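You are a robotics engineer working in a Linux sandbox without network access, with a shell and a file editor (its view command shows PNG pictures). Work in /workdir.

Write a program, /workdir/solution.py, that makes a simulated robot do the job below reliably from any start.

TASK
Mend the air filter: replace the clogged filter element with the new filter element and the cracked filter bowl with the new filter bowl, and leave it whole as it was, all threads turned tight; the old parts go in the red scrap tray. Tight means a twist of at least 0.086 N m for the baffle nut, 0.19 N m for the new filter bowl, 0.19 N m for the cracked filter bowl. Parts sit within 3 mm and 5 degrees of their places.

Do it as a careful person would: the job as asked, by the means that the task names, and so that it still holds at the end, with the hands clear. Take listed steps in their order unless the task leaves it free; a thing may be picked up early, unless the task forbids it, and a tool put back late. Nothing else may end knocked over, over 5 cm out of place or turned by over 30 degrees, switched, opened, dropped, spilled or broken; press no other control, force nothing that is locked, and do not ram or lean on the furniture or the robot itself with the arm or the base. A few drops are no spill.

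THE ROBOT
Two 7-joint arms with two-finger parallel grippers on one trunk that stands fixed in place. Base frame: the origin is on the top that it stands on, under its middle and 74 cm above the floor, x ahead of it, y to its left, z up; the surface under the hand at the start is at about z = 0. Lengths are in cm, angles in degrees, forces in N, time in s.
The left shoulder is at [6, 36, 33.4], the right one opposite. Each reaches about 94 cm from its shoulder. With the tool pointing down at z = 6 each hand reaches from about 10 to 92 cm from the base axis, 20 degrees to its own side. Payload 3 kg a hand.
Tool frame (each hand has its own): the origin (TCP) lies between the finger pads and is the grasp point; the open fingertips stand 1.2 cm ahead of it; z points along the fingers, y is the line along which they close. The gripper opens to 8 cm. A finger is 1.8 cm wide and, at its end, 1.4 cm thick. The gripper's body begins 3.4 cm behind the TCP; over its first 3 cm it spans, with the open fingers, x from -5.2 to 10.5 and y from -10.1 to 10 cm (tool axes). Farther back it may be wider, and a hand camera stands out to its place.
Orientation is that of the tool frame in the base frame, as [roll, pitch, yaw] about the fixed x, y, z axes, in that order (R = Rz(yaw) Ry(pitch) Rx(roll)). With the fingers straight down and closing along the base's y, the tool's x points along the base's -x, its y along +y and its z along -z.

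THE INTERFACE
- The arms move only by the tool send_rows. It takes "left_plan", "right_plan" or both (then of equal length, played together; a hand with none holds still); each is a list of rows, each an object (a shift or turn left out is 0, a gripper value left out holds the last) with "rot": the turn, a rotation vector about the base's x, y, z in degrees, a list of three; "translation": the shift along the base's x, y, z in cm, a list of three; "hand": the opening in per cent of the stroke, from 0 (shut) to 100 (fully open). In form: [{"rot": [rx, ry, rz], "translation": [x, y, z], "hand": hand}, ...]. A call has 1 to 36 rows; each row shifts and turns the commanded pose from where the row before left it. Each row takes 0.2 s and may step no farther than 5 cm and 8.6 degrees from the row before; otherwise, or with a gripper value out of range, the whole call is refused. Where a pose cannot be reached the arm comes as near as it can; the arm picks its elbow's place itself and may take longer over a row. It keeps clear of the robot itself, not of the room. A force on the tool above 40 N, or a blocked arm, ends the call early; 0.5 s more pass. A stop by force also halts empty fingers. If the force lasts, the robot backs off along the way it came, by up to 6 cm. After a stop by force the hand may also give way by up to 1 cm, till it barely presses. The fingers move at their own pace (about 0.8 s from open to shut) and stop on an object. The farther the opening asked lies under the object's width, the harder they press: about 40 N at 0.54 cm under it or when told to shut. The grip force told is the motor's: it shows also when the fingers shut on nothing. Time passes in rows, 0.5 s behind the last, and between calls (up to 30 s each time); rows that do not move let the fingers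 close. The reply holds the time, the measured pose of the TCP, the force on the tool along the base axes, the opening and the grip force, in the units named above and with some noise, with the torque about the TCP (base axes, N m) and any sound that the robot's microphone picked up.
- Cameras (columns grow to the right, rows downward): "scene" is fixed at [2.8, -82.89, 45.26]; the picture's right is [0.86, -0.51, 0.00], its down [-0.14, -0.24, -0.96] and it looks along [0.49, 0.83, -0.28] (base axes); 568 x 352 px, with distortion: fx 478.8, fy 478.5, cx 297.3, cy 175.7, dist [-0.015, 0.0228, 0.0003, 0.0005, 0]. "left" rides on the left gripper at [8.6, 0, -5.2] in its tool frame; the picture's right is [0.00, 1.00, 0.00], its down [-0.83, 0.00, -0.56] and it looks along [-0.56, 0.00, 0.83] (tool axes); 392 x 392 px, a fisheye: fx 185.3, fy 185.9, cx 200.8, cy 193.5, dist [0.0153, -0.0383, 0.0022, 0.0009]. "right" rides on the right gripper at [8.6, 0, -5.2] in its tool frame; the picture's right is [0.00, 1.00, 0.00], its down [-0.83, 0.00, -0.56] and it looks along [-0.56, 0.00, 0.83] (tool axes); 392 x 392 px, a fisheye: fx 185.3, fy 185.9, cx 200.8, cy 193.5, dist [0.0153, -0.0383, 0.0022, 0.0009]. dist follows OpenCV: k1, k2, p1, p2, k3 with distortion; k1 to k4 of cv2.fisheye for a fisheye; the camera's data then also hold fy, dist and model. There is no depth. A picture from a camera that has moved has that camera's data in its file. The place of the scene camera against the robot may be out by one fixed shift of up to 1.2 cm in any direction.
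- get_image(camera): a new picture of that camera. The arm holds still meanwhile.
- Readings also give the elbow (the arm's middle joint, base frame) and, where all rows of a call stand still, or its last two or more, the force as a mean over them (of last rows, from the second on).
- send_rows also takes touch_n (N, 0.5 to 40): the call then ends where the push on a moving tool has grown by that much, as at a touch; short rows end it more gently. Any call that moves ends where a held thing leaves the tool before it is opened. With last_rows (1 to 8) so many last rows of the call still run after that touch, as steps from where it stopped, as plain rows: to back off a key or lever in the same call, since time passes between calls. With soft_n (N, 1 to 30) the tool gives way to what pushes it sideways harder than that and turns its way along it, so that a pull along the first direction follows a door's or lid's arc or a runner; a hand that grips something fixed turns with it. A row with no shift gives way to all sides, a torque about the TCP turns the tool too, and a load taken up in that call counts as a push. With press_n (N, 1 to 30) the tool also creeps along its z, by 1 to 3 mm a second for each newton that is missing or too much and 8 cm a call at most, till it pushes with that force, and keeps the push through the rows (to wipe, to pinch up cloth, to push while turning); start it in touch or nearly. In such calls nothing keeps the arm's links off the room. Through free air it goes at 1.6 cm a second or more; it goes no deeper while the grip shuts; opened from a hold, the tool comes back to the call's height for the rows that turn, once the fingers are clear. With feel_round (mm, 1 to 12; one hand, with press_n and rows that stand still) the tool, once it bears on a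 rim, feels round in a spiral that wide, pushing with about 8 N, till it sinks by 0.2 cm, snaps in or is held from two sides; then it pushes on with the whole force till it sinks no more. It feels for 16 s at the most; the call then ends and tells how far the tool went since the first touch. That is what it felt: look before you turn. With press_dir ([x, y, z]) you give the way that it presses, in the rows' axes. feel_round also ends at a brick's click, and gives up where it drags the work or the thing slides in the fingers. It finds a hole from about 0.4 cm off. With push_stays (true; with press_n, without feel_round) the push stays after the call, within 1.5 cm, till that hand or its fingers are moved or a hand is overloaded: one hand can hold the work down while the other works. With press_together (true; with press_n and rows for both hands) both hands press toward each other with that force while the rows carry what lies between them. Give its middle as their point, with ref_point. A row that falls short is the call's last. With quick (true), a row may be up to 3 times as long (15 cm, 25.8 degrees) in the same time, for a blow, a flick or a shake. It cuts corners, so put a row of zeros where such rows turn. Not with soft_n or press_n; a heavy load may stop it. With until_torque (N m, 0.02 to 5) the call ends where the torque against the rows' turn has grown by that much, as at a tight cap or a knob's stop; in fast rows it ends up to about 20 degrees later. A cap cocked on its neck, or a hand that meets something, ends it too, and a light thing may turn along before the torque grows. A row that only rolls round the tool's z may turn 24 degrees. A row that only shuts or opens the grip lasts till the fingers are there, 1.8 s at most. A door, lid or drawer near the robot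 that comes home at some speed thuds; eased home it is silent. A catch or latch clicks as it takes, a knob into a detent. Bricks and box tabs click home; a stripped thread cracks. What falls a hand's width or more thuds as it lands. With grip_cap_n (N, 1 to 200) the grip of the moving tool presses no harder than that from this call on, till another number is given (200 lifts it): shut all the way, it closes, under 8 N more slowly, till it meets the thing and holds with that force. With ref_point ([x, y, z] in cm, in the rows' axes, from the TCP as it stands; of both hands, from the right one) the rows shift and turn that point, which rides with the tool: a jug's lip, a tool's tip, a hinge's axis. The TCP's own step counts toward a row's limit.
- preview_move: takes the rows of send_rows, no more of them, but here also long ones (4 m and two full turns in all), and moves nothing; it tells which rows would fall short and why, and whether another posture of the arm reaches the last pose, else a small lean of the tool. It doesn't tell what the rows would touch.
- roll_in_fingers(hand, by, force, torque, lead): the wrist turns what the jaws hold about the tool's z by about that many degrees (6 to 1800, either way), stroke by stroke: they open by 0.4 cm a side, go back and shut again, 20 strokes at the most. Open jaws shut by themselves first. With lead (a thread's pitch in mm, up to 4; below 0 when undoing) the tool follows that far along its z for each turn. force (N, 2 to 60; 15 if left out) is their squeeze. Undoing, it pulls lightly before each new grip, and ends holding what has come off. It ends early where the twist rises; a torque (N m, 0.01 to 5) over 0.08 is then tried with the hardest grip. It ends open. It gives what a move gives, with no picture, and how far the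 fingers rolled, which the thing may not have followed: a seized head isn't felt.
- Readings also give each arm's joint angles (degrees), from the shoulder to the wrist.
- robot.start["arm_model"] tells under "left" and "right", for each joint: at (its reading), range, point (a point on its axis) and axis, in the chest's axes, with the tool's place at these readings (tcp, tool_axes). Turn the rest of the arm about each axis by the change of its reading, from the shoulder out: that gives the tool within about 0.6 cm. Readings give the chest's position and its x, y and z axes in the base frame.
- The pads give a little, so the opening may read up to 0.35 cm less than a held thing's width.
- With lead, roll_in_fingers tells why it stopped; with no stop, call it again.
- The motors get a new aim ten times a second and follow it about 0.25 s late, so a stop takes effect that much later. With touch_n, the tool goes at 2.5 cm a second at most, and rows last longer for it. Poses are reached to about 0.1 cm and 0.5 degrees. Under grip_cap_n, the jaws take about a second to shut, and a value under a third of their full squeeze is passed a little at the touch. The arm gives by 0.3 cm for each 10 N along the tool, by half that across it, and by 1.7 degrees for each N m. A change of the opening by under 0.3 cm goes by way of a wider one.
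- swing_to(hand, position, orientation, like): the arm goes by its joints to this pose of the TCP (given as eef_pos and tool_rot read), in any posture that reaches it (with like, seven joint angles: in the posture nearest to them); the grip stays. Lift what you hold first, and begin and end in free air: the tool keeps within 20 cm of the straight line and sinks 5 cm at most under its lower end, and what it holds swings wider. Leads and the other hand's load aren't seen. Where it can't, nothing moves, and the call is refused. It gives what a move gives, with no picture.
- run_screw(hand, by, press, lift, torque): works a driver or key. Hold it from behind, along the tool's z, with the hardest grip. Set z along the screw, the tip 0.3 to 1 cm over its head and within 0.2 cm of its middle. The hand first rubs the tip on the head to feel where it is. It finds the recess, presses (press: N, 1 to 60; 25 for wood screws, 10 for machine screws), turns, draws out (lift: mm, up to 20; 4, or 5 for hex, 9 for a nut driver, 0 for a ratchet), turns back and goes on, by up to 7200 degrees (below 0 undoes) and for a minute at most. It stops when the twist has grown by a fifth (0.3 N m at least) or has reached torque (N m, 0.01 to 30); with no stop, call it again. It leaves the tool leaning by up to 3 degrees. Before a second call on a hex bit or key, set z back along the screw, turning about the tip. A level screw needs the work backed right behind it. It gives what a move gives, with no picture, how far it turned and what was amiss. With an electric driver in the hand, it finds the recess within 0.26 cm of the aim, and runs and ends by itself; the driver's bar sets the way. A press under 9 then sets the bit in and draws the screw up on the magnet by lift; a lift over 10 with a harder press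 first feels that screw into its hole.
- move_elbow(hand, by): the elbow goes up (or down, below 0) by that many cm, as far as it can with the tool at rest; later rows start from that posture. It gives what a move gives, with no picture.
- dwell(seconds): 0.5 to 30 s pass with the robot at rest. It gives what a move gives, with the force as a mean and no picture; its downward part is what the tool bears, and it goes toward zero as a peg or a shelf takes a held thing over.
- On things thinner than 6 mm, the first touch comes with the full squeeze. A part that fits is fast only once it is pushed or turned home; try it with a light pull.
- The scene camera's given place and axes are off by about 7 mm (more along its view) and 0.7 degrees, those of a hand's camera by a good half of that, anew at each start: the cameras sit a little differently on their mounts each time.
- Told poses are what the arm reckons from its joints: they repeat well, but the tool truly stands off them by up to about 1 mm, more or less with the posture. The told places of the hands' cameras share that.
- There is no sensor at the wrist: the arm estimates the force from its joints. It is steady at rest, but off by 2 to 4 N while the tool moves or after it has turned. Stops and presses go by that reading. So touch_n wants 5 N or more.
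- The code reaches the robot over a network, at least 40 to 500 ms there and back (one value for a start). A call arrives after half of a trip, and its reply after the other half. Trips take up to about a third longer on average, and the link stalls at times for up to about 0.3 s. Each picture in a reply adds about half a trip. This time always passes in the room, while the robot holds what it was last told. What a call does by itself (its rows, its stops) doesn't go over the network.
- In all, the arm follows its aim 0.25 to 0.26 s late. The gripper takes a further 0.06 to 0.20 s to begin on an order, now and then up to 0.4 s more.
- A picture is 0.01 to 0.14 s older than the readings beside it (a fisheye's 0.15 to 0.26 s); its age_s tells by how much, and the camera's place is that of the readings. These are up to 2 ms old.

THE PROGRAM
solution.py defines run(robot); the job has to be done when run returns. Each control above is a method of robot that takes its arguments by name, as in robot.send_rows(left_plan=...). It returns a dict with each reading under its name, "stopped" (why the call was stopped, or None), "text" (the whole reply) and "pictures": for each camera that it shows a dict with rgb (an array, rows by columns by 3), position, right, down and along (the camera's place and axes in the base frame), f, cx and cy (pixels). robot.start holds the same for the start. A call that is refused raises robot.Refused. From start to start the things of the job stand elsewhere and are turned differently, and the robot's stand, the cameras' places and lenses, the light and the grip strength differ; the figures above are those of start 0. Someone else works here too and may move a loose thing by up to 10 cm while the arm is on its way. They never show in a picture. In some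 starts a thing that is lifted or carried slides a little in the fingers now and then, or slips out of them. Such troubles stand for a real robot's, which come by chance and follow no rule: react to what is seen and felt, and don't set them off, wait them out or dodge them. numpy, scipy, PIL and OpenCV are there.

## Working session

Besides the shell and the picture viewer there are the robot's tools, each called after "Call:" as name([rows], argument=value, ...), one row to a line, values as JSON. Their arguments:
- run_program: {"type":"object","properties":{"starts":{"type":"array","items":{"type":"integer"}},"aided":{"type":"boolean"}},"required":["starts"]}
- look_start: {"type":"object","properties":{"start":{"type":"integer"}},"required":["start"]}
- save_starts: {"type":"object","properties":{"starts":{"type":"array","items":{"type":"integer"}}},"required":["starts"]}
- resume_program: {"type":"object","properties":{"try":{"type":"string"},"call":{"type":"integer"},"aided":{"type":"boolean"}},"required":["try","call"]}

Start 0 reads:
time: 0.0
left_eef_pos: [56.91, 27.42, 34.26]
left_tool_rot: [180.0, 0.0, -179.9]
left_force: [0.0, 0.0, 0.0]
left_wrist_torque: [0.0, 0.0, 0.0]
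left_width: 8.0
left_finger_force: 0.0
left_joint angles: [5.0, -5.8, 4.4, 123.7, 0.5, 62.1, 9.2]
left_elbow: [10.88, 34.88, 65.68]
right_eef_pos: [57.82, -31.73, 38.38]
right_tool_rot: [180.0, 0.0, -179.9]
right_force: [0.0, 0.0, 0.0]
right_wrist_torque: [0.0, 0.0, 0.0]
right_width: 8.0
right_finger_force: 0.1
right_joint angles: [1.4, -6.8, 3.1, 118.7, 0.4, 68.0, 4.3]
right_elbow: [10.4, -35.42, 65.8]
chest position: [0.0, 0.02, 33.4]
chest axes: [[1.0, 0.0004, 0.0], [-0.0004, 1.0, 0.0], [0.0, 0.0, 1.0]]
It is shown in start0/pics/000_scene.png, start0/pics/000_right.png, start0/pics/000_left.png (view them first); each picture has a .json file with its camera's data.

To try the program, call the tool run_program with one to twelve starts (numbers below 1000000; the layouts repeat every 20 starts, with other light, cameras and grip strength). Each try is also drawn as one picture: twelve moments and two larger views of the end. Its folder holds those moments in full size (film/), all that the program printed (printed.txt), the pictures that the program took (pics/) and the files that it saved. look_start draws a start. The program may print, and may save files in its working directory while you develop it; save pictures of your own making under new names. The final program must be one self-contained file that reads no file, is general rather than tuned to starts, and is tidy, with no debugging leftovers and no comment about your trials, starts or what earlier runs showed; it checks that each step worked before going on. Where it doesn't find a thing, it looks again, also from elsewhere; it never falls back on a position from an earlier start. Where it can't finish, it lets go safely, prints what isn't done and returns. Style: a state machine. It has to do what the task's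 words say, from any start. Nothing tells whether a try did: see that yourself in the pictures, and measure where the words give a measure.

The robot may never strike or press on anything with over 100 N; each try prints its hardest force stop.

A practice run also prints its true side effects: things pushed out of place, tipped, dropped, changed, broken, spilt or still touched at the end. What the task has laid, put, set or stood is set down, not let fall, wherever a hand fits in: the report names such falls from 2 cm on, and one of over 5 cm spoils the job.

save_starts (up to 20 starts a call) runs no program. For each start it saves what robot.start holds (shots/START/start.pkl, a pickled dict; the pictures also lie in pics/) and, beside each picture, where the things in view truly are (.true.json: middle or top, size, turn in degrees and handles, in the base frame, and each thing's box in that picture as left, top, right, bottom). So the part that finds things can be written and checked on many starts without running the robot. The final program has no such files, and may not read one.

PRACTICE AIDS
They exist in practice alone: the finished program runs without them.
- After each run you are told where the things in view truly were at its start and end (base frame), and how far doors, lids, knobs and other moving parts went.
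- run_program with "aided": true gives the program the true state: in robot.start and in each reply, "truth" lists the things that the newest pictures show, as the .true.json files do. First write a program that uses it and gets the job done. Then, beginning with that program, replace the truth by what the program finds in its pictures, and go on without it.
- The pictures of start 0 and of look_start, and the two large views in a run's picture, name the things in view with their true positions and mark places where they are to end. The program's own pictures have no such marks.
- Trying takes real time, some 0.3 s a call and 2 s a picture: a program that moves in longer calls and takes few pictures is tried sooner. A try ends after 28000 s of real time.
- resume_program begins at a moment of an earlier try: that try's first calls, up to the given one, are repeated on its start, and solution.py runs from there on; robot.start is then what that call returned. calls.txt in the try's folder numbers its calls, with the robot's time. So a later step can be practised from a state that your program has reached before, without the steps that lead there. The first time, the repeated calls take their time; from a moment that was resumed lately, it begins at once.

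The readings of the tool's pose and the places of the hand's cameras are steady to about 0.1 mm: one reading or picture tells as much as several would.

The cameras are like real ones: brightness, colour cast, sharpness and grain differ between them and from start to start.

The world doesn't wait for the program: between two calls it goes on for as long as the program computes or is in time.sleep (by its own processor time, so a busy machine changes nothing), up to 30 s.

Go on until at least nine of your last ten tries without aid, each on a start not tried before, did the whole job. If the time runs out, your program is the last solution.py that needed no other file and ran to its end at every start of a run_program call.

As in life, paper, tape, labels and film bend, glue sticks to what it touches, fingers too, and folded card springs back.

```bash
cd /workdir; ls -laR . | head -50; cat start0/pics/*.json; nproc; free -g; python3 -V
```

```text
.:
total 16
drwxr-xr-x  4 agent agent 4096 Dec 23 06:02 .
drwxr-xr-x 22 root  root  4096 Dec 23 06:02 ..
drwxr-xr-x  2 agent agent 4096 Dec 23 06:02 pics
drwxr-xr-x  3 agent agent 4096 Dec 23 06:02 start0

./pics:
total 8
drwxr-xr-x 2 agent agent 4096 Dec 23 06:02 .
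drwxr-xr-x 4 agent agent 4096 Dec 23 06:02 ..

./start0:
total 12
drwxr-xr-x 3 agent agent 4096 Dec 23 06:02 .
drwxr-xr-x 4 agent agent 4096 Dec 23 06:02 ..
drwxr-xr-x 2 agent agent 4096 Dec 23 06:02 pics

./start0/pics:
total 692
drwxr-xr-x 2 agent agent   4096 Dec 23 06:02 .
drwxr-xr-x 3 agent agent   4096 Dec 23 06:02 ..
-rw-r--r-- 1 agent agent    269 Jan  1  1970 000_left.json
-rw-r--r-- 1 agent agent 207996 Jan  1  1970 000_left.png
-rw-r--r-- 1 agent agent    267 Jan  1  1970 000_right.json
-rw-r--r-- 1 agent agent 195715 Jan  1  1970 000_right.png
-rw-r--r-- 1 agent agent    271 Jan  1  1970 000_scene.json
-rw-r--r-- 1 agent agent 282591 Jan  1  1970 000_scene.png
{"position": [48.19, 27.35, 39.46], "right": [-0.0013, 1.0, -0.0001], "down": [0.8265, 0.0011, 0.5629], "along": [0.5629, 0.0007, -0.8265], "f": 185.3, "cx": 200.8, "cy": 193.5, "fy": 185.9, "dist": [0.0153, -0.0383, 0.0022, 0.0009], "model": "fisheye", "age_s": 0.176}{"position": [49.11, -31.81, 43.61], "right": [-0.0021, 1.0, -0.0003], "down": [0.8262, 0.0019, 0.5633], "along": [0.5633, 0.001, -0.8262], "f": 185.3, "cx": 200.8, "cy": 193.5, "fy": 185.9, "dist": [0.0153, -0.0383, 0.0022, 0.0009], "model": "fisheye", "age_s": 0.2}{"position": [2.8, -82.89, 45.26], "right": [0.8608, -0.5089, 0.0], "down": [-0.1447, -0.2448, -0.9587], "along": [0.4879, 0.8253, -0.2844], "f": 478.8, "cx": 297.3, "cy": 175.7, "fy": 478.5, "dist": [-0.015, 0.0228, 0.0003, 0.0005, 0], "model": "radial", "age_s": 0.123}2
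               total        used        free      shared  buff/cache   available
Mem:               3           0           3           0           0           3
Swap:              0           0           0
Python 3.13.15
```

View /workdir/start0/pics/000_scene.png

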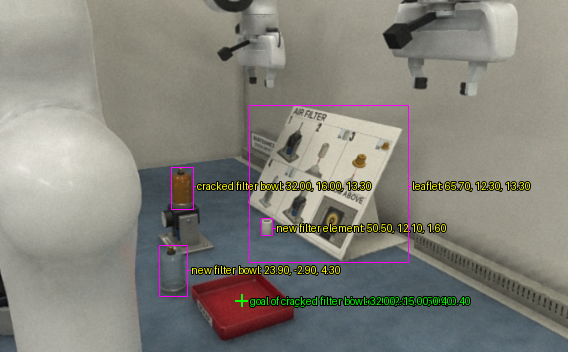

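View /workdir/start0/pics/000_right.png

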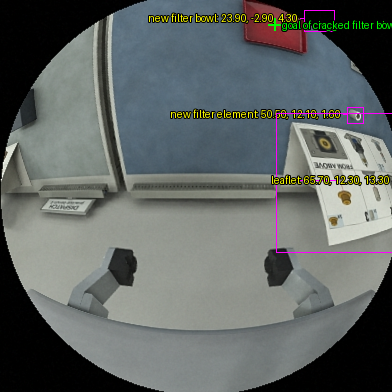

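View /workdir/start0/pics/000_left.png

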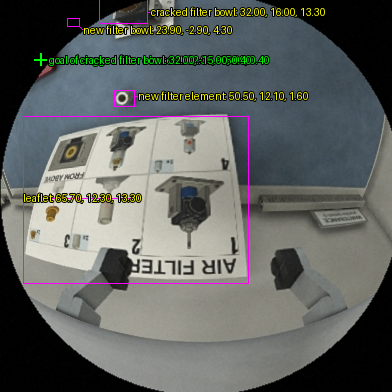

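Call:
save_starts(starts=[0,1,2,3,4,5,6,7,8,9,10,11,12,13,14,15,16,17,18,19])

```text
shots/0: start.pkl, pics/000_scene.true.json, pics/000_right.true.json, pics/000_left.true.json
shots/1: start.pkl, pics/000_scene.true.json, pics/000_right.true.json, pics/000_left.true.json
shots/2: start.pkl, pics/000_scene.true.json, pics/000_right.true.json, pics/000_left.true.json
shots/3: start.pkl, pics/000_scene.true.json, pics/000_right.true.json, pics/000_left.true.json
shots/4: start.pkl, pics/000_scene.true.json, pics/000_right.true.json, pics/000_left.true.json
shots/5: start.pkl, pics/000_scene.true.json, pics/000_right.true.json, pics/000_left.true.json
shots/6: start.pkl, pics/000_scene.true.json, pics/000_right.true.json, pics/000_left.true.json
shots/7: start.pkl, pics/000_scene.true.json, pics/000_right.true.json, pics/000_left.true.json
shots/8: start.pkl, pics/000_scene.true.json, pics/000_right.true.json, pics/000_left.true.json
shots/9: start.pkl, pics/000_scene.true.json, pics/000_right.true.json, pics/000_left.true.json
shots/10: start.pkl, pics/000_scene.true.json, pics/000_right.true.json, pics/000_left.true.json
shots/11: start.pkl, pics/000_scene.true.json, pics/000_right.true.json, pics/000_left.true.json
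shots/12: start.pkl, pics/000_scene.true.json, pics/000_right.true.json, pics/000_left.true.json
shots/13: start.pkl, pics/000_scene.true.json, pics/000_right.true.json, pics/000_left.true.json
shots/14: start.pkl, pics/000_scene.true.json, pics/000_right.true.json, pics/000_left.true.json
shots/15: start.pkl, pics/000_scene.true.json, pics/000_right.true.json, pics/000_left.true.json
shots/16: start.pkl, pics/000_scene.true.json, pics/000_right.true.json, pics/000_left.true.json
shots/17: start.pkl, pics/000_scene.true.json, pics/000_right.true.json, pics/000_left.true.json
shots/18: start.pkl, pics/000_scene.true.json, pics/000_right.true.json, pics/000_left.true.json
shots/19: start.pkl, pics/000_scene.true.json, pics/000_right.true.json, pics/000_left.true.json
```

Call:
look_start(start=1)

```text
time: 0.0
left_eef_pos: [51.02, 26.06, 42.07]
left_tool_rot: [179.9, -0.2, -179.8]
left_force: [0.0, 0.0, 0.0]
left_wrist_torque: [0.0, 0.0, 0.0]
left_width: 8.0
left_finger_force: 0.0
left_joint angles: [5.0, -17.8, 6.6, 124.5, 2.1, 73.4, 10.9]
left_elbow: [4.01, 35.21, 65.98]
right_eef_pos: [51.03, -16.61, 32.87]
right_tool_rot: [180.0, 0.0, -180.0]
right_force: [0.0, 0.0, 0.0]
right_wrist_torque: [0.0, 0.0, 0.0]
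right_width: 8.0
right_finger_force: 0.1
right_joint angles: [17.7, -9.5, 5.4, 129.9, 1.0, 59.5, 22.6]
right_elbow: [8.5, -34.4, 65.92]
chest position: [0.0, -0.0, 33.41]
chest axes: [[1.0, 0.0, 0.0], [0.0, 1.0, 0.0], [0.0, 0.0, 1.0]]
pictures: runs/002_start1/pics/000_scene.png, runs/002_start1/pics/000_right.png, runs/002_start1/pics/000_left.png
```

```bash
cd /workdir; ls shots/0 shots/0/pics; cat shots/0/pics/*.true.json; python3 -c "
import pickle,numpy as np
d=pickle.load(open('shots/0/start.pkl','rb'))
def sh(x,i=0):
    if isinstance(x,dict):
        for k,v in x.items():
            if isinstance(v,dict): print(' '*i,k); sh(v,i+2)
            elif isinstance(v,np.ndarray) and v.size>30: print(' '*i,k,v.shape)
            else: print(' '*i,k,repr(v))
sh(d)
"; pip list 2>/dev/null
```

```text
shots/0:
pics
start.pkl

shots/0/pics:
000_left.json
000_left.png
000_left.true.json
000_right.json
000_right.png
000_right.true.json
000_scene.json
000_scene.png
000_scene.true.json
{"time_s": 0.0, "things": [{"name": "new filter element", "centre": [50.5, 12.1, 1.6], "size": [2.6, 2.6, 3.2], "yaw": 72.0, "tilt": 0, "foot_top_z": [0.0, 3.2], "box": [114, 90, 134, 106]}, {"name": "new filter bowl", "centre": [23.9, -2.9, 4.3], "size": [4.4, 4.4, 8.6], "yaw": 43.0, "tilt": 0, "foot_top_z": [0.0, 8.6], "box": [67, 18, 79, 26]}, {"name": "cracked filter bowl", "centre": [32.0, 16.0, 13.3], "size": [4.4, 4.4, 8.6], "yaw": -90.0, "tilt": 0, "foot_top_z": [9.0, 17.6], "box": [99, -4, 147, 23]}, {"name": "red scrap tray", "top": [32.0, -15.0, 0.4], "size": [14.2, 12.2], "yaw": -90.0}, {"name": "leaflet", "centre": [65.7, 12.3, 13.3], "size": [42.0, 19.3, 26.5], "yaw": -88.0, "tilt": 0, "foot_top_z": [0.0, 26.5], "box": [23, 116, 248, 283]}]}{"time_s": 0.0, "things": [{"name": "new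 filter element", "centre": [50.5, 12.1, 1.6], "size": [2.6, 2.6, 3.2], "yaw": 72.0, "tilt": 0, "foot_top_z": [0.0, 3.2], "box": [347, 107, 363, 123]}, {"name": "new filter bowl", "centre": [23.9, -2.9, 4.3], "size": [4.4, 4.4, 8.6], "yaw": 43.0, "tilt": 0, "foot_top_z": [0.0, 8.6], "box": [304, 10, 334, 31]}, {"name": "cracked filter bowl", "centre": [32.0, 16.0, 13.3], "size": [4.4, 4.4, 8.6], "yaw": -90.0, "tilt": 0, "foot_top_z": [9.0, 17.6]}, {"name": "red scrap tray", "top": [32.0, -15.0, 0.4], "size": [14.2, 12.2], "yaw": -90.0}, {"name": "leaflet", "centre": [65.7, 12.3, 13.3], "size": [42.0, 19.3, 26.5], "yaw": -88.0, "tilt": 0, "foot_top_z": [0.0, 26.5], "box": [276, 113, 401, 252]}]}{"time_s": 0.0, "things": [{"name": "new filter element", "centre": [50.5, 12.1, 1.6], "size": [2.6, 2.6, 3.2], "yaw": 72.0, "tilt": 0, "foot_top_z": [0.0, 3.2], "box": [261, 218, 272, 235]}, {"name": "new filter bowl", "centre": [23.9, -2.9, 4.3], "size": [4.4, 4.4, 8.6], "yaw": 43.0, "tilt": 0, "foot_top_z": [0.0, 8.6], "box": [159, 245, 187, 296]}, {"name": "cracked filter bowl", "centre": [32.0, 16.0, 13.3], "size": [4.4, 4.4, 8.6], "yaw": -90.0, "tilt": 0, "foot_top_z": [9.0, 17.6], "box": [171, 167, 193, 209]}, {"name": "red scrap tray", "top": [32.0, -15.0, 0.4], "size": [14.2, 12.2], "yaw": -90.0}, {"name": "leaflet", "centre": [65.7, 12.3, 13.3], "size": [42.0, 19.3, 26.5], "yaw": -88.0, "tilt": 0, "foot_top_z": [0.0, 26.5], "box": [249, 105, 408, 262]}]} stopped None
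 text 'time: 0.0\nleft_eef_pos: [56.91, 27.42, 34.26]\nleft_tool_rot: [180.0, 0.0, -179.9]\nleft_force: [0.0, 0.0, 0.0]\nleft_wrist_torque: [0.0, 0.0, 0.0]\nleft_width: 8.0\nleft_finger_force: 0.0\nleft_joint angles: [5.0, -5.8, 4.4, 123.7, 0.5, 62.1, 9.2]\nleft_elbow: [10.88, 34.88, 65.68]\nright_eef_pos: [57.82, -31.73, 38.38]\nright_tool_rot: [180.0, 0.0, -179.9]\nright_force: [0.0, 0.0, 0.0]\nright_wrist_torque: [0.0, 0.0, 0.0]\nright_width: 8.0\nright_finger_force: 0.1\nright_joint angles: [1.4, -6.8, 3.1, 118.7, 0.4, 68.0, 4.3]\nright_elbow: [10.4, -35.42, 65.8]\nchest position: [0.0, 0.02, 33.4]\nchest axes: [[1.0, 0.0004, 0.0], [-0.0004, 1.0, 0.0], [0.0, 0.0, 1.0]]'
 time 0.0
 left_eef_pos [56.91, 27.42, 34.26]
 left_tool_rot [180.0, 0.0, -179.9]
 left_force [0.0, 0.0, 0.0]
 left_wrist_torque [0.0, 0.0, 0.0]
 left_width 8.0
 left_finger_force 0.0
 left_joint angles [5.0, -5.8, 4.4, 123.7, 0.5, 62.1, 9.2]
 left_elbow [10.88, 34.88, 65.68]
 right_eef_pos [57.82, -31.73, 38.38]
 right_tool_rot [180.0, 0.0, -179.9]
 right_force [0.0, 0.0, 0.0]
 right_wrist_torque [0.0, 0.0, 0.0]
 right_width 8.0
 right_finger_force 0.1
 right_joint angles [1.4, -6.8, 3.1, 118.7, 0.4, 68.0, 4.3]
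 right_elbow [10.4, -35.42, 65.8]
 chest position [0.0, 0.02, 33.4]
 chest axes [[1.0, 0.0004, 0.0], [-0.0004, 1.0, 0.0], [0.0, 0.0, 1.0]]
 pictures
   scene
     position array([  2.8 , -82.89,  45.26])
     right array([ 0.8608, -0.5089,  0.    ])
     down array([-0.1447, -0.2448, -0.9587])
     along array([ 0.4879,  0.8253, -0.2844])
     f 478.8
     cx 297.3
     cy 175.7
     fy 478.5
     dist array([-0.015 ,  0.0228,  0.0003,  0.0005,  0.    ])
     model 'radial'
     age_s 0.123
     rgb (352, 568, 3)
   right
     position array([ 49.11, -31.81,  43.61])
     right array([-2.1e-03,  1.0e+00, -3.0e-04])
     down array([0.8262, 0.0019, 0.5633])
     along array([ 0.5633,  0.001 , -0.8262])
     f 185.3
     cx 200.8
     cy 193.5
     fy 185.9
     dist array([ 0.0153, -0.0383,  0.0022,  0.0009])
     model 'fisheye'
     age_s 0.2
     rgb (392, 392, 3)
   left
     position array([48.19, 27.35, 39.46])
     right array([-1.3e-03,  1.0e+00, -1.0e-04])
     down array([0.8265, 0.0011, 0.5629])
     along array([ 5.629e-01,  7.000e-04, -8.265e-01])
     f 185.3
     cx 200.8
     cy 193.5
     fy 185.9
     dist array([ 0.0153, -0.0383,  0.0022,  0.0009])
     model 'fisheye'
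     age_s 0.176
     rgb (392, 392, 3)
 arm_model
   left
     at [5.03, -5.78, 4.43, 123.69, 0.51, 62.05, 9.24]
     range [[-164.0, 164.0], [-99.0, 99.0], [-164.0, 164.0], [6.0, 174.0], [-164.0, 164.0], [-33.0, 179.0], [-209.0, 119.0]]
     point [[6.0, 36.0, 0.0], [6.0, 36.0, 0.0], [2.83, 36.28, 31.44], [10.93, 34.93, 32.27], [48.22, 28.81, 21.57], [48.22, 28.81, 21.57], [56.91, 27.41, 10.88]]
     axis [[0.0, 0.0, -1.0], [0.0877, 0.9962, 0.0], [0.1003, -0.0088, -0.9949], [0.1639, 0.9864, 0.0078], [-0.8722, 0.1413, 0.4684], [0.1599, 0.9871, 0.0], [-0.0003, 0.0001, 1.0]]
     slides [False, False, False, False, False, False, False]
     tcp [56.91, 27.4, 0.88]
     tool_axes [[-1.0, -0.0008, -0.0003], [-0.0008, 1.0, -0.0001], [0.0003, -0.0001, -1.0]]
   right
     at [1.44, -6.82, 3.1, 118.75, 0.39, 68.03, 4.31]
     range [[-164.0, 164.0], [-99.0, 99.0], [-164.0, 164.0], [6.0, 174.0], [-164.0, 164.0], [-33.0, 179.0], [-209.0, 119.0]]
     point [[6.0, -36.0, 0.0], [6.0, -36.0, 0.0], [2.25, -36.09, 31.38], [10.42, -35.44, 32.36], [49.0, -32.43, 25.66], [49.0, -32.43, 25.66], [57.78, -31.76, 14.97]]
     axis [[0.0, 0.0, 1.0], [-0.0252, 0.9997, 0.0], [-0.1186, -0.003, 0.9929], [-0.0788, 0.9969, -0.0064], [0.9249, 0.0707, -0.3736], [-0.0763, 0.9971, -0.0001], [0.0006, -0.0001, -1.0]]
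     slides [False, False, False, False, False, False, False]
     tcp [57.79, -31.76, 4.97]
     tool_axes [[-1.0, -0.0011, -0.0006], [-0.0011, 1.0, -0.0001], [0.0006, -0.0001, -1.0]]
```

View /workdir/runs/002_start1/pics/000_scene.png

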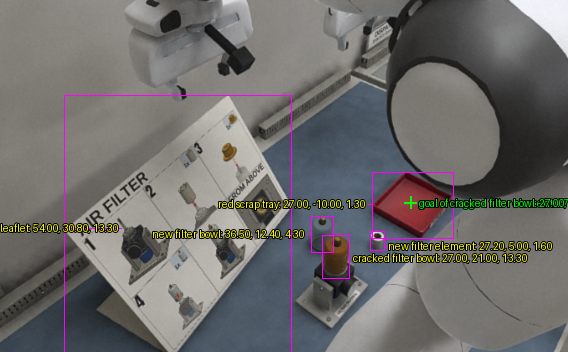

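```bash
cd /workdir; mkdir -p tmp; cat > tmp/m.py <<'E'
import pickle,json,numpy as np,cv2
ims=[]
for s in range(20):
    d=pickle.load(open(f'shots/{s}/start.pkl','rb'))
    T={}
    for c in ['scene','left','right']:
        for t in json.load(open(f'shots/{s}/pics/000_{c}.true.json'))['things']:
            T[t['name']]=t
    print(s,'cam',d['pictures']['scene']['position'],d['pictures']['scene']['rgb'].shape,round(d['pictures']['scene']['f']),'L',d['left_eef_pos'],'R',d['right_eef_pos'], 'chest',d['chest position'], d['pictures']['left']['rgb'].shape, d['pictures']['left']['f'])
    for k,t in T.items(): print('    ',k,t.get('centre',t.get('top')),t['size'],t['yaw'])
    ims.append(cv2.resize(d['pictures']['scene']['rgb'][:,:,::-1],(568,352)))
for k in range(2):
    m=np.vstack([np.hstack((ims[k*12:k*12+12]+[ims[0]*0]*4)[i*3:i*3+3]) for i in range(4)])
    cv2.imwrite(f'tmp/m{k}.png',m)
E
python3 tmp/m.py
```

```text
0 cam [  2.8  -82.89  45.26] (352, 568, 3) 479 L [56.91, 27.42, 34.26] R [57.82, -31.73, 38.38] chest [0.0, 0.02, 33.4] (392, 392, 3) 185.3
     new filter element [50.5, 12.1, 1.6] [2.6, 2.6, 3.2] 72.0
     new filter bowl [23.9, -2.9, 4.3] [4.4, 4.4, 8.6] 43.0
     cracked filter bowl [32.0, 16.0, 13.3] [4.4, 4.4, 8.6] -90.0
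     red scrap tray [32.0, -15.0, 0.4] [14.2, 12.2] -90.0
     leaflet [65.7, 12.3, 13.3] [42.0, 19.3, 26.5] -88.0
1 cam [-0.61 64.95 81.09] (352, 568, 3) 469 L [51.02, 26.06, 42.07] R [51.03, -16.61, 32.87] chest [0.0, -0.0, 33.41] (392, 392, 3) 185.3
     new filter element [27.2, 5.0, 1.6] [2.6, 2.6, 3.2] 61.0
     new filter bowl [36.5, 12.4, 4.3] [4.4, 4.4, 8.6] -98.0
     cracked filter bowl [27.0, 21.0, 13.3] [4.4, 4.4, 8.6] -90.0
     red scrap tray [27.0, -10.0, 1.3] [15.0, 13.0, 2.5] -90.0
     leaflet [54.0, 30.8, 13.3] [42.0, 19.3, 26.5] -80.0
2 cam [-38.9   34.14 116.14] (352, 568, 3) 479 L [55.02, 10.53, 43.6] R [48.24, -35.4, 36.44] chest [-0.0, -0.0, 33.39] (392, 392, 3) 185.3
     new filter element [26.3, 0.2, 1.6] [2.6, 2.6, 3.2] 36.0
     new filter bowl [17.1, -0.6, 4.3] [4.4, 4.4, 8.6] -5.0
     cracked filter bowl [32.0, 11.0, 13.3] [4.4, 4.4, 8.6] -90.0
     red scrap tray [32.0, -20.0, 1.3] [15.0, 13.0, 2.5] -90.0
     leaflet [53.6, 13.9, 13.3] [42.0, 19.3, 26.5] -75.0
3 cam [-9.5  -1.   87.01] (352, 568, 3) 265 L [64.71, 26.05, 36.98] R [59.85, -25.77, 38.98] chest [0.01, 0.02, 33.4] (392, 392, 3) 185.3
     new filter element [11.5, 2.6, 1.6] [2.6, 2.6, 3.2] -126.0
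     new filter bowl [37.6, 7.8, 4.3] [4.4, 4.4, 8.6] 154.0
     cracked filter bowl [27.0, 11.0, 13.3] [4.4, 4.4, 8.6] -90.0
     red scrap tray [38.6, -12.3, 0.4] [14.2, 12.2] 100.0
     leaflet [57.2, 22.7, 13.3] [42.0, 19.3, 26.5] -86.0
4 cam [-23.77 -31.59  69.48] (352, 568, 3) 394 L [39.06, 40.05, 39.44] R [52.18, -3.74, 35.64] chest [-0.01, -0.02, 33.39] (392, 392, 3) 185.3
     new filter element [29.9, 24.0, 1.6] [2.6, 2.6, 3.2] 100.0
     new filter bowl [21.4, 9.2, 4.3] [4.4, 4.4, 8.6] 14.0
     cracked filter bowl [17.0, 21.0, 13.3] [4.4, 4.4, 8.6] -90.0
     red scrap tray [19.3, -3.4, 0.4] [14.2, 12.2] 14.0
     leaflet [47.0, 32.3, 13.3] [42.0, 19.3, 26.5] -95.0
5 cam [-9.09 -1.52 87.4 ] (352, 568, 3) 274 L [52.61, -0.64, 41.35] R [45.09, -38.53, 38.99] chest [0.0, 0.0, 33.4] (392, 392, 3) 185.3
     new filter element [47.5, -17.5, 1.6] [2.6, 2.6, 3.2] -129.0
     new filter bowl [9.8, -2.9, 4.3] [4.4, 4.4, 8.6] 68.0
     cracked filter bowl [32.0, 6.0, 13.3] [4.4, 4.4, 8.6] -90.0
     red scrap tray [32.0, -25.0, 1.3] [15.0, 13.0, 2.5] -90.0
     leaflet [50.3, 13.9, 13.3] [42.0, 19.3, 26.5] -102.0
6 cam [  7.5  -18.98 103.2 ] (352, 568, 3) 402 L [55.38, 14.13, 36.08] R [61.69, -28.64, 38.76] chest [-0.01, -0.0, 33.4] (392, 392, 3) 185.3
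     new filter element [27.7, 1.2, 1.6] [2.6, 2.6, 3.2] 23.0
     new filter bowl [40.8, 0.5, 4.3] [4.4, 4.4, 8.6] 75.0
     cracked filter bowl [32.0, 16.0, 13.3] [4.4, 4.4, 8.6] -90.0
     red scrap tray [32.0, -15.0, 0.4] [14.2, 12.2] -90.0
     leaflet [65.3, 11.6, 13.3] [42.0, 19.3, 26.5] -85.0
7 cam [  5.14 -77.36  48.47] (352, 568, 3) 460 L [57.77, 33.6, 39.11] R [58.64, -23.94, 43.16] chest [-0.0, -0.0, 33.4] (392, 392, 3) 185.3
     new filter element [23.9, 24.4, 1.6] [2.6, 2.6, 3.2] 175.0
     new filter bowl [30.6, 3.4, 4.3] [4.4, 4.4, 8.6] -52.0
     cracked filter bowl [32.0, 16.0, 13.3] [4.4, 4.4, 8.6] -90.0
     red scrap tray [32.0, -15.0, 0.4] [14.2, 12.2] -90.0
     leaflet [63.3, 7.6, 13.3] [42.0, 19.3, 26.5] -91.0
8 cam [-48.17 -64.63  47.19] (352, 568, 3) 479 L [53.22, 14.55, 43.11] R [53.18, -38.68, 34.92] chest [-0.0, 0.01, 33.38] (392, 392, 3) 185.3
     new filter element [9.3, 1.1, 1.6] [2.6, 2.6, 3.2] 29.0
     new filter bowl [32.4, -0.2, 4.3] [4.4, 4.4, 8.6] 167.0
     cracked filter bowl [17.0, 16.0, 13.3] [4.4, 4.4, 8.6] -90.0
     red scrap tray [17.0, -15.0, 0.4] [14.2, 12.2] -90.0
     leaflet [47.4, 24.0, 13.3] [42.0, 19.3, 26.5] -92.0
9 cam [-12.   -34.97  92.84] (352, 568, 3) 414 L [57.9, 37.93, 36.8] R [52.66, -15.55, 40.74] chest [0.0, -0.0, 33.4] (392, 392, 3) 185.3
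     new filter element [11.6, 11.7, 1.6] [2.6, 2.6, 3.2] -61.0
     new filter bowl [34.8, 8.8, 4.3] [4.4, 4.4, 8.6] -110.0
     cracked filter bowl [22.0, 16.0, 13.3] [4.4, 4.4, 8.6] -90.0
     red scrap tray [30.3, -9.7, 0.4] [14.2, 12.2] -16.0
     leaflet [52.4, 13.7, 13.3] [42.0, 19.3, 26.5] -87.0
10 cam [ 6.43 64.73 74.21] (352, 568, 3) 479 L [60.78, 18.05, 33.8] R [56.48, -36.68, 37.03] chest [0.01, -0.01, 33.41] (392, 392, 3) 185.3
     new filter element [29.4, 17.2, 1.6] [2.6, 2.6, 3.2] -103.0
     new filter bowl [50.8, -11.1, 4.3] [4.4, 4.4, 8.6] -3.0
     cracked filter bowl [32.0, 6.0, 13.3] [4.4, 4.4, 8.6] -90.0
     red scrap tray [27.6, -17.8, 0.4] [14.2, 12.2] -104.0
     leaflet [50.6, 17.5, 13.3] [42.0, 19.3, 26.5] -93.0
11 cam [-16.39  38.86  83.15] (352, 568, 3) 351 L [54.21, 13.42, 34.08] R [54.48, -32.62, 37.4] chest [0.01, 0.01, 33.41] (392, 392, 3) 185.3
     new filter element [31.5, 7.6, 1.6] [2.6, 2.6, 3.2] -15.0
     new filter bowl [12.5, 10.0, 4.3] [4.4, 4.4, 8.6] -5.0
     cracked filter bowl [22.0, 6.0, 13.3] [4.4, 4.4, 8.6] -90.0
     red scrap tray [22.0, -25.0, 0.4] [14.2, 12.2] -90.0
     leaflet [49.7, -3.0, 13.3] [42.0, 19.3, 26.5] -97.0
12 cam [ 1.86 72.13 87.51] (352, 568, 3) 479 L [47.39, 47.51, 34.79] R [51.86, -2.98, 43.24] chest [-0.02, -0.01, 33.4] (392, 392, 3) 185.3
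     new filter element [22.4, 19.5, 1.6] [2.6, 2.6, 3.2] 171.0
     new filter bowl [33.9, 33.2, 4.3] [4.4, 4.4, 8.6] -178.0
     cracked filter bowl [32.0, 21.0, 13.3] [4.4, 4.4, 8.6] -90.0
     red scrap tray [32.0, -10.0, 0.4] [14.2, 12.2] -90.0
     leaflet [58.1, 31.0, 13.3] [42.0, 19.3, 26.5] -111.0
13 cam [-20.66 -27.27  85.88] (352, 568, 3) 474 L [41.94, 37.23, 34.99] R [55.44, -9.8, 43.24] chest [0.01, -0.01, 33.4] (392, 392, 3) 185.3
     new filter element [16.7, 13.6, 1.6] [2.6, 2.6, 3.2] 63.0
     new filter bowl [36.2, 16.8, 4.3] [4.4, 4.4, 8.6] -114.0
     cracked filter bowl [27.0, 21.0, 13.3] [4.4, 4.4, 8.6] -90.0
     red scrap tray [27.0, -10.0, 0.4] [14.2, 12.2] -90.0
     leaflet [54.8, 29.4, 13.3] [42.0, 19.3, 26.5] -101.0
14 cam [-32.78  34.83  88.79] (352, 568, 3) 368 L [48.05, 6.5, 41.18] R [41.89, -36.49, 39.27] chest [-0.01, 0.0, 33.4] (392, 392, 3) 185.3
     new filter element [1.5, 10.1, 1.6] [2.6, 2.6, 3.2] 51.0
     new filter bowl [18.1, -2.0, 4.3] [4.4, 4.4, 8.6] 71.0
     cracked filter bowl [17.0, 11.0, 13.3] [4.4, 4.4, 8.6] -90.0
     red scrap tray [17.0, -20.0, 0.4] [14.2, 12.2] -90.0
     leaflet [45.0, 14.6, 13.3] [42.0, 19.3, 26.5] -79.0
15 cam [  3.08 -75.9   67.8 ] (352, 568, 3) 440 L [57.09, 15.79, 40.93] R [56.0, -38.89, 36.82] chest [-0.01, -0.01, 33.4] (392, 392, 3) 185.3
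     new filter element [37.0, 2.8, 1.6] [2.6, 2.6, 3.2] 5.0
     new filter bowl [37.7, -4.5, 4.3] [4.4, 4.4, 8.6] -104.0
     cracked filter bowl [27.0, 6.0, 13.3] [4.4, 4.4, 8.6] -90.0
     red scrap tray [32.2, -19.7, 0.4] [14.2, 12.2] 103.0
     leaflet [58.1, 18.1, 13.3] [42.0, 19.3, 26.5] -81.0
16 cam [-17.57 -21.09 103.93] (352, 568, 3) 366 L [48.46, -1.89, 34.3] R [43.02, -39.83, 42.83] chest [0.01, 0.01, 33.4] (392, 392, 3) 185.3
     new filter element [15.9, -3.4, 1.6] [2.6, 2.6, 3.2] 117.0
     new filter bowl [24.1, 4.2, 4.3] [4.4, 4.4, 8.6] 30.0
     cracked filter bowl [12.0, 6.0, 13.3] [4.4, 4.4, 8.6] -90.0
     red scrap tray [7.7, -17.3, 0.4] [14.2, 12.2] 91.0
     leaflet [40.8, 7.4, 13.3] [42.0, 19.3, 26.5] -84.0
17 cam [ 2.16 11.16 97.9 ] (352, 568, 3) 358 L [57.94, 15.36, 43.05] R [49.51, -23.66, 38.85] chest [0.03, 0.02, 33.41] (392, 392, 3) 185.3
     new filter element [34.1, 18.9, 1.6] [2.6, 2.6, 3.2] 99.0
     new filter bowl [28.0, -6.7, 4.3] [4.4, 4.4, 8.6] 22.0
     cracked filter bowl [27.0, 11.0, 13.3] [4.4, 4.4, 8.6] -90.0
     red scrap tray [27.0, -20.0, 1.3] [15.0, 13.0, 2.5] -90.0
     leaflet [50.8, 18.7, 13.3] [42.0, 19.3, 26.5] -92.0
18 cam [-10.43  -1.78  86.53] (352, 568, 3) 225 L [55.38, 8.2, 36.09] R [46.49, -44.37, 34.03] chest [0.02, -0.0, 33.4] (392, 392, 3) 185.3
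     new filter element [26.4, -4.1, 1.6] [2.6, 2.6, 3.2] 177.0
     new filter bowl [9.0, 4.6, 4.3] [4.4, 4.4, 8.6] 130.0
     cracked filter bowl [22.0, 11.0, 13.3] [4.4, 4.4, 8.6] -90.0
     red scrap tray [22.0, -20.0, 0.4] [14.2, 12.2] -90.0
     leaflet [47.9, 22.6, 13.3] [42.0, 19.3, 26.5] -93.0
19 cam [-47.81 -44.22 104.33] (352, 568, 3) 479 L [46.9, 44.9, 40.66] R [54.35, 0.84, 43.45] chest [-0.0, 0.01, 33.39] (392, 392, 3) 185.3
     new filter element [8.7, 20.1, 1.6] [2.6, 2.6, 3.2] 64.0
     new filter bowl [34.1, 1.2, 4.3] [4.4, 4.4, 8.6] 35.0
     cracked filter bowl [22.0, 16.0, 13.3] [4.4, 4.4, 8.6] -90.0
     red scrap tray [16.8, -1.8, 0.4] [14.2, 12.2] -109.0
     leaflet [49.5, 19.7, 13.3] [42.0, 19.3, 26.5] -92.0
```

View /workdir/tmp/m0.png

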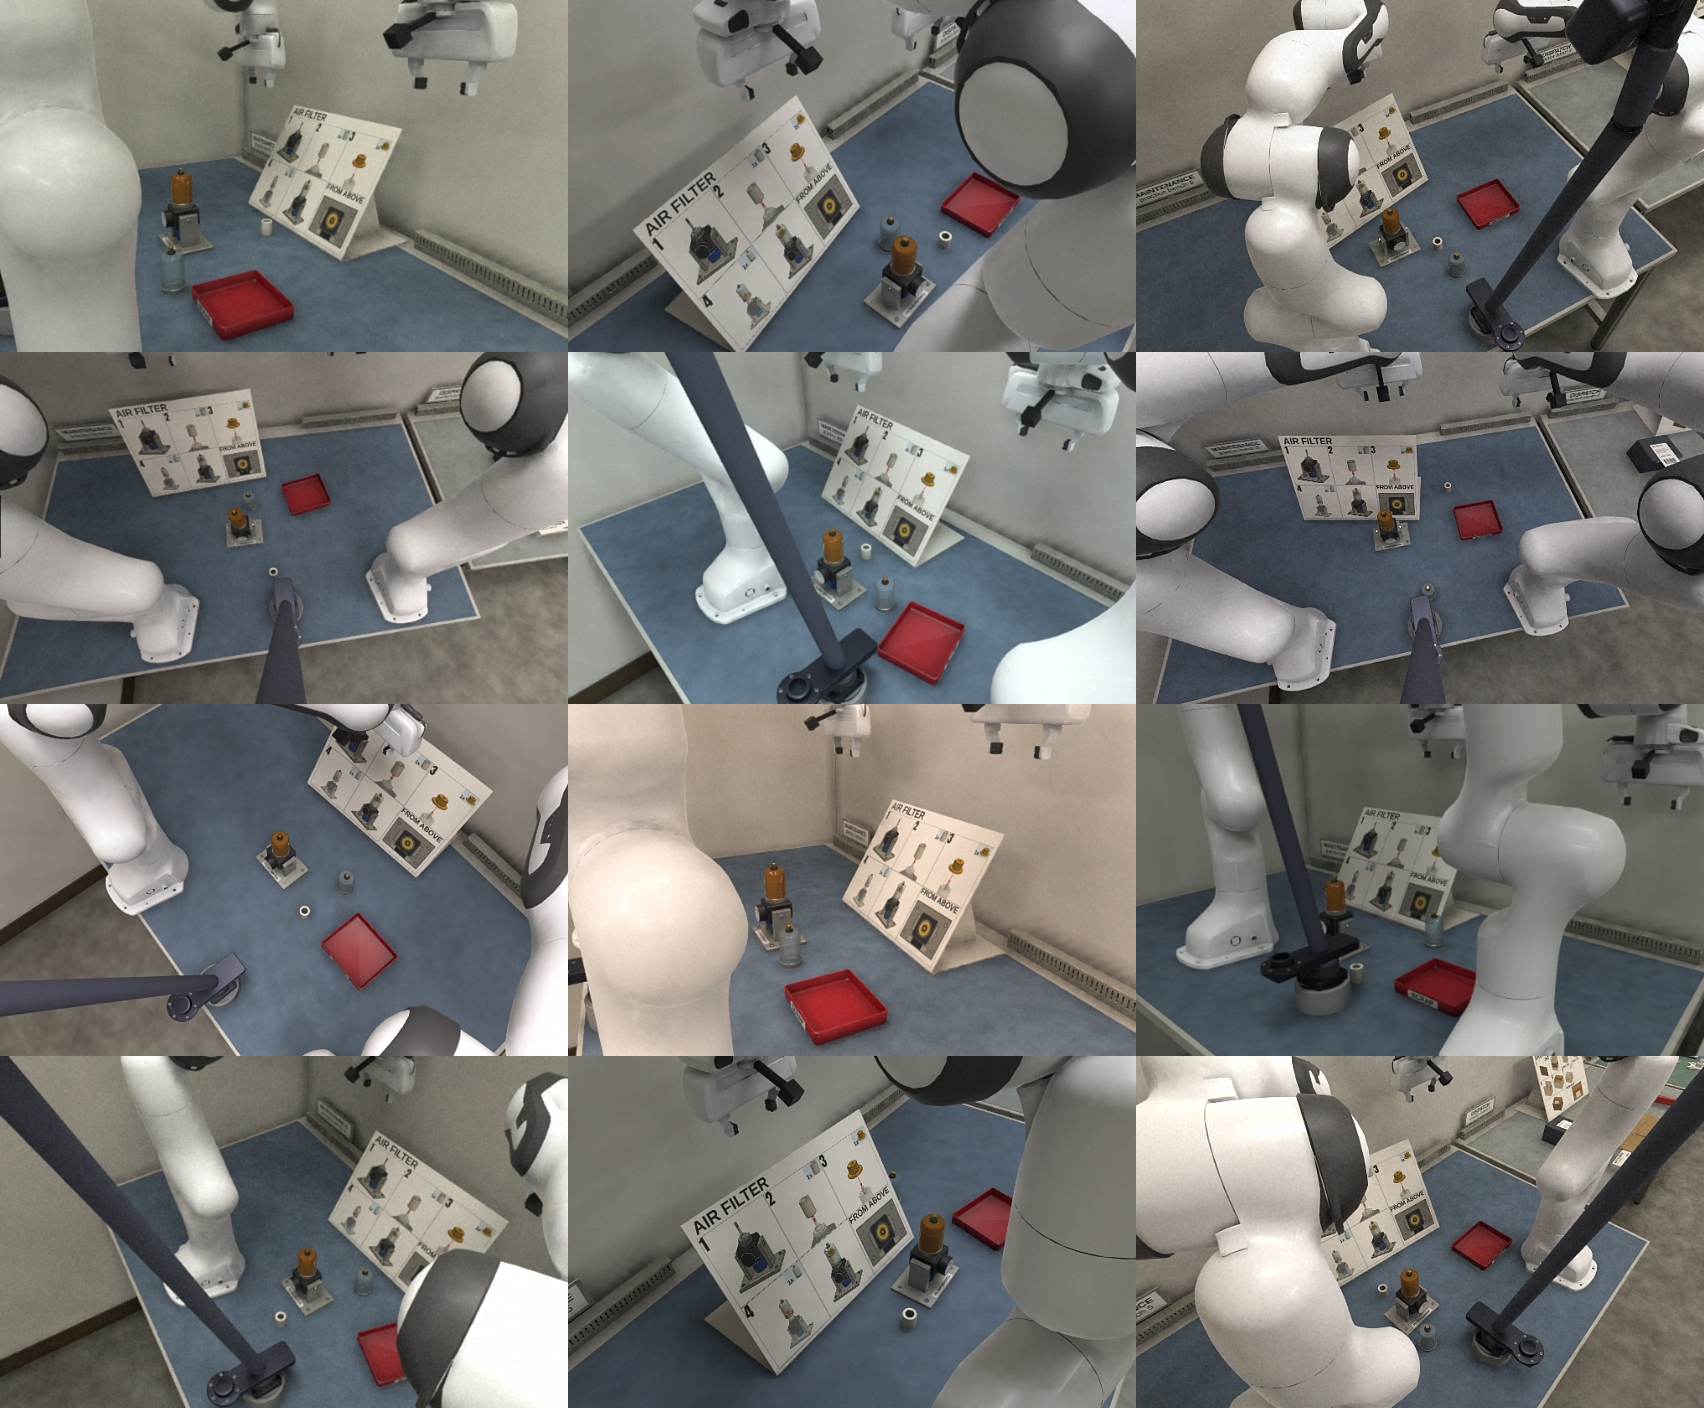

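View /workdir/tmp/m1.png

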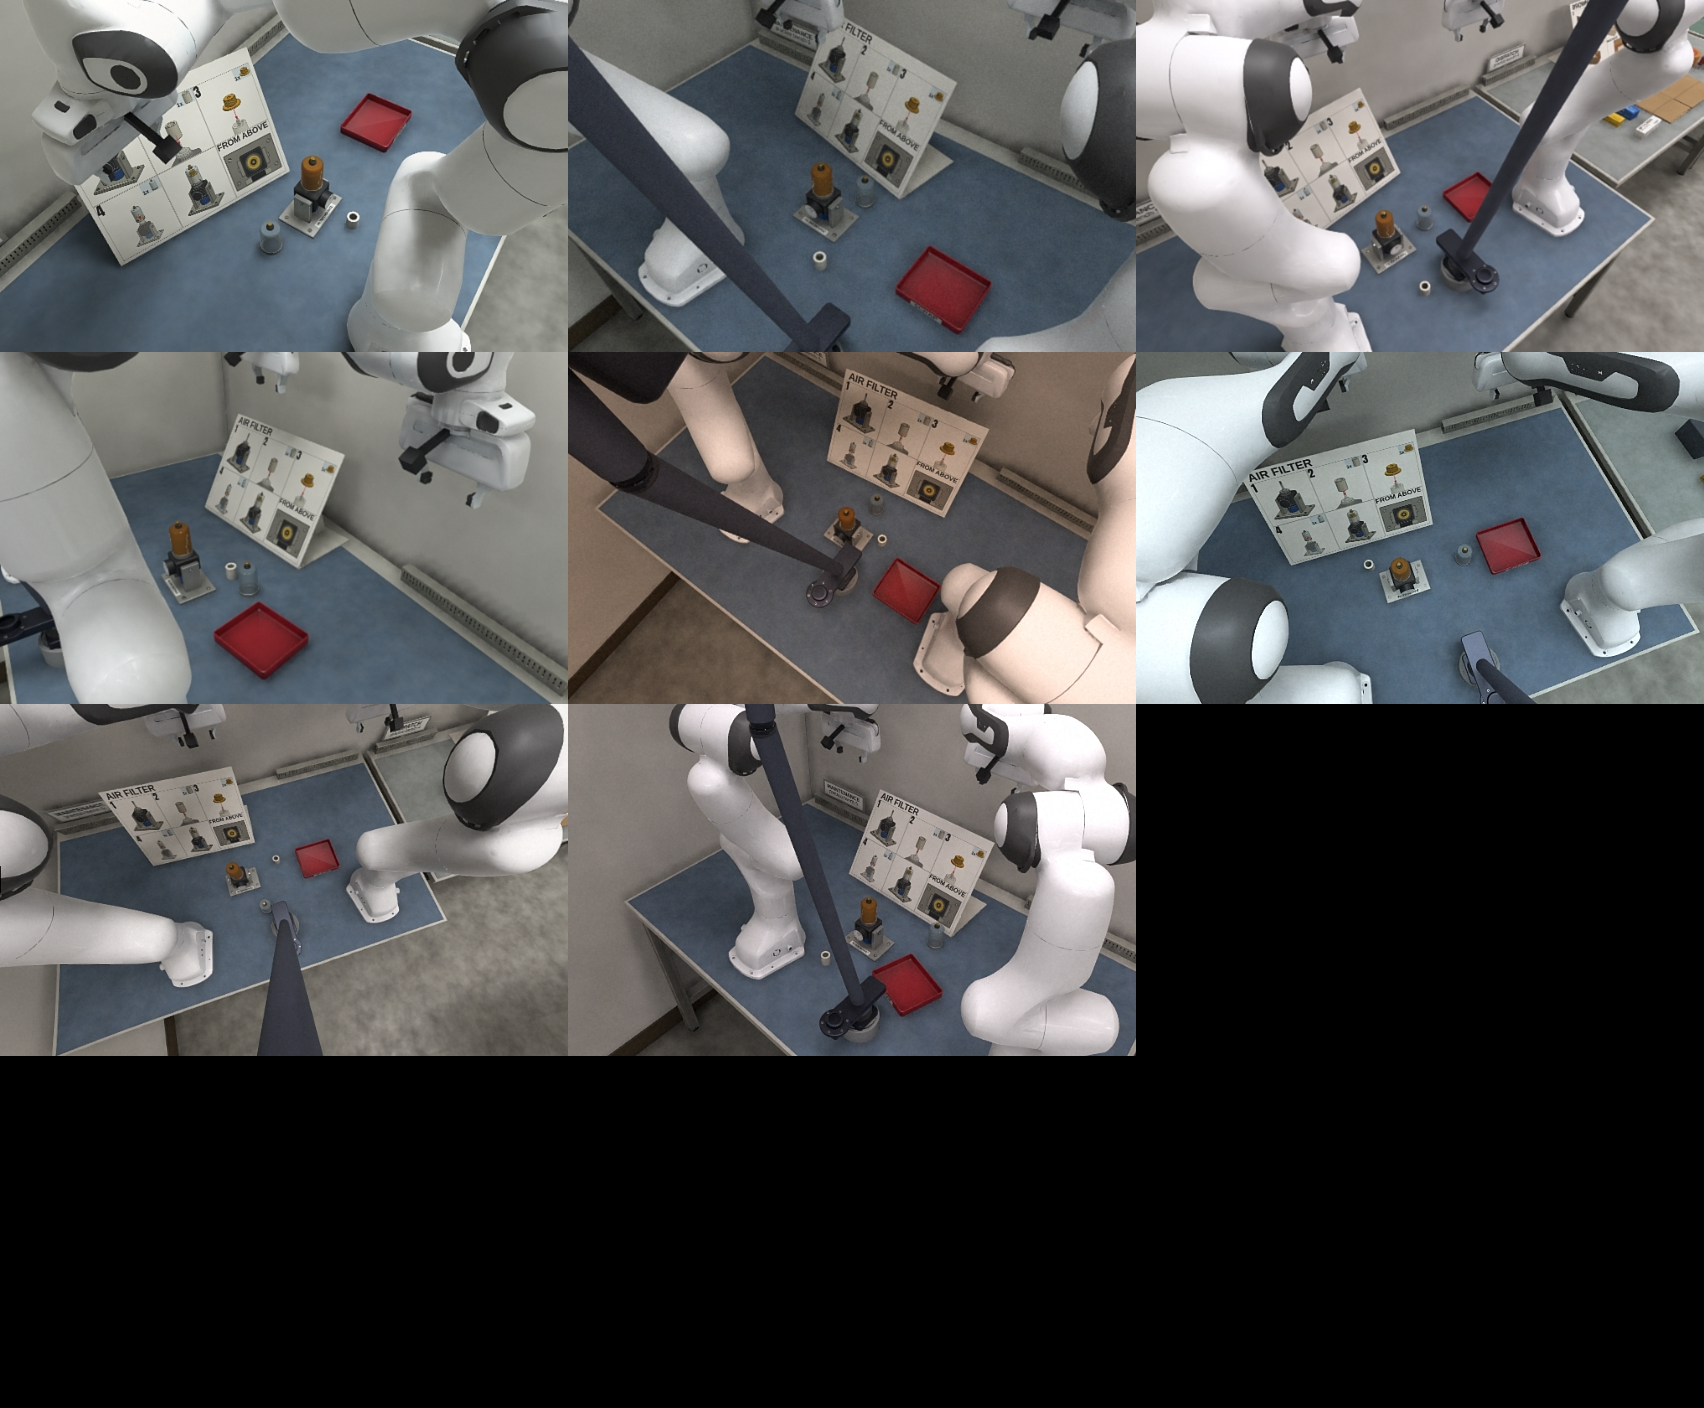

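```bash
cd /workdir; cat > tmp/base.py <<'E'
import numpy as np, cv2, pickle, time
from scipy.spatial.transform import Rotation as Rot
def down(yaw, tilt=0):
    return Rot.from_euler('z',yaw,degrees=True)*Rot.from_euler('y',-tilt,degrees=True)*Rot.from_matrix(np.diag([-1.,1,-1]))
class B:
    def __init__(s,robot):
        s.r=robot; s.last=robot.start; s.n=0; s.log=[]
    def pose(s,h):
        return np.array(s.last[h+'_eef_pos']),Rot.from_euler('xyz',s.last[h+'_tool_rot'],degrees=True)
    def call(s,name,show=True,**k):
        t=time.time()
        r=getattr(s.r,name)(**k)
        if 'left_eef_pos' in r: s.last=r
        kk={a:b for a,b in k.items() if 'plan' not in a}
        print('>>',name,kk,'real %.1f'%(time.time()-t),'pics',list(r.get('pictures',{})))
        if show: print(r['text'])
        return r
    def move(s,h,p,R=None,hand=None,step=4.0,rs=8.0,show=False,**k):
        p0,R0=s.pose(h)
        if R is None: R=R0
        d=np.array(p,float)-p0; rv=(R*R0.inv()).as_rotvec(degrees=True)
        n=int(max(1,np.ceil(np.linalg.norm(d)/step),np.ceil(np.linalg.norm(rv)/rs)))
        rows=[dict(translation=(d/n).tolist(),rot=(rv/n).tolist()) for i in range(n)]
        if hand is not None: rows[0]['hand']=hand
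        for i in range(0,n,36):
            r=s.call('send_rows',show=show,**{h+'_plan':rows[i:i+36]},**k)
            if r['stopped']: print('STOP',r['stopped']); break
        print('   at',r[h+'_eef_pos'],r[h+'_tool_rot'],'want',np.round(p,2),'F',r[h+'_force'],'w',r[h+'_width'],r[h+'_joint angles'],'t',r['time'])
        return r
    def pic(s,c,name):
        r=s.call('get_image',show=False,camera=c)
        pickle.dump({k:v for k,v in r.items()},open(name+'.pkl','wb'))
        return r
E
cat tmp/base.py > solution.py; cat >> solution.py <<'E'
def run(robot):
    import os,sys
    print(os.getcwd(),sys.version,[m for m in dir(robot) if m[0]!='_'])
    b=B(robot)
    r=b.move('left',[54,18,33],down(0,20),show=True)
    print(list(r.keys()))
    r=b.pic('left','a1'); print(r['text'],r.keys(),r.get('truth'))
    b.move('left',[53,22,22],down(0,25)); b.pic('left','a2')
    b.move('left',[53,11,22],down(0,25)); b.pic('left','a3')
    b.move('left',[53,1,22],down(0,25)); b.pic('left','a4')
    b.move('left',[51,3,13],down(0,25)); b.pic('left','a5')
    b.move('left',[51,12,13],down(0,25)); b.pic('left','a6')
    b.move('left',[51,22,13],down(0,25)); b.pic('left','a7')
    b.move('left',[50,16,30],down(0,0))
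    b.move('left',[32,16,30],down(0,0)); b.pic('left','b1')
    b.move('left',[32,16,21],down(0,0)); b.pic('left','b2')
    b.move('left',[32,16,21],down(-90,0)); b.pic('left','b3')
    b.move('left',[32,16,21],down(0,0))
    b.move('left',[32,16,21],down(90,0)); b.pic('left','b4')
    b.move('left',[32,16,30],down(0,0))
    b.move('left',[23.9,-2.9,30],down(-60,0))
    b.move('left',[23.9,-2.9,12],down(-60,0)); b.pic('left','c1')
    b.move('left',[23.9,-2.9,35],down(0,0))
    b.move('left',[38,5,35],down(0,0)); b.pic('left','d1'); b.pic('scene','d2')
E
```

```text
(no output)
```

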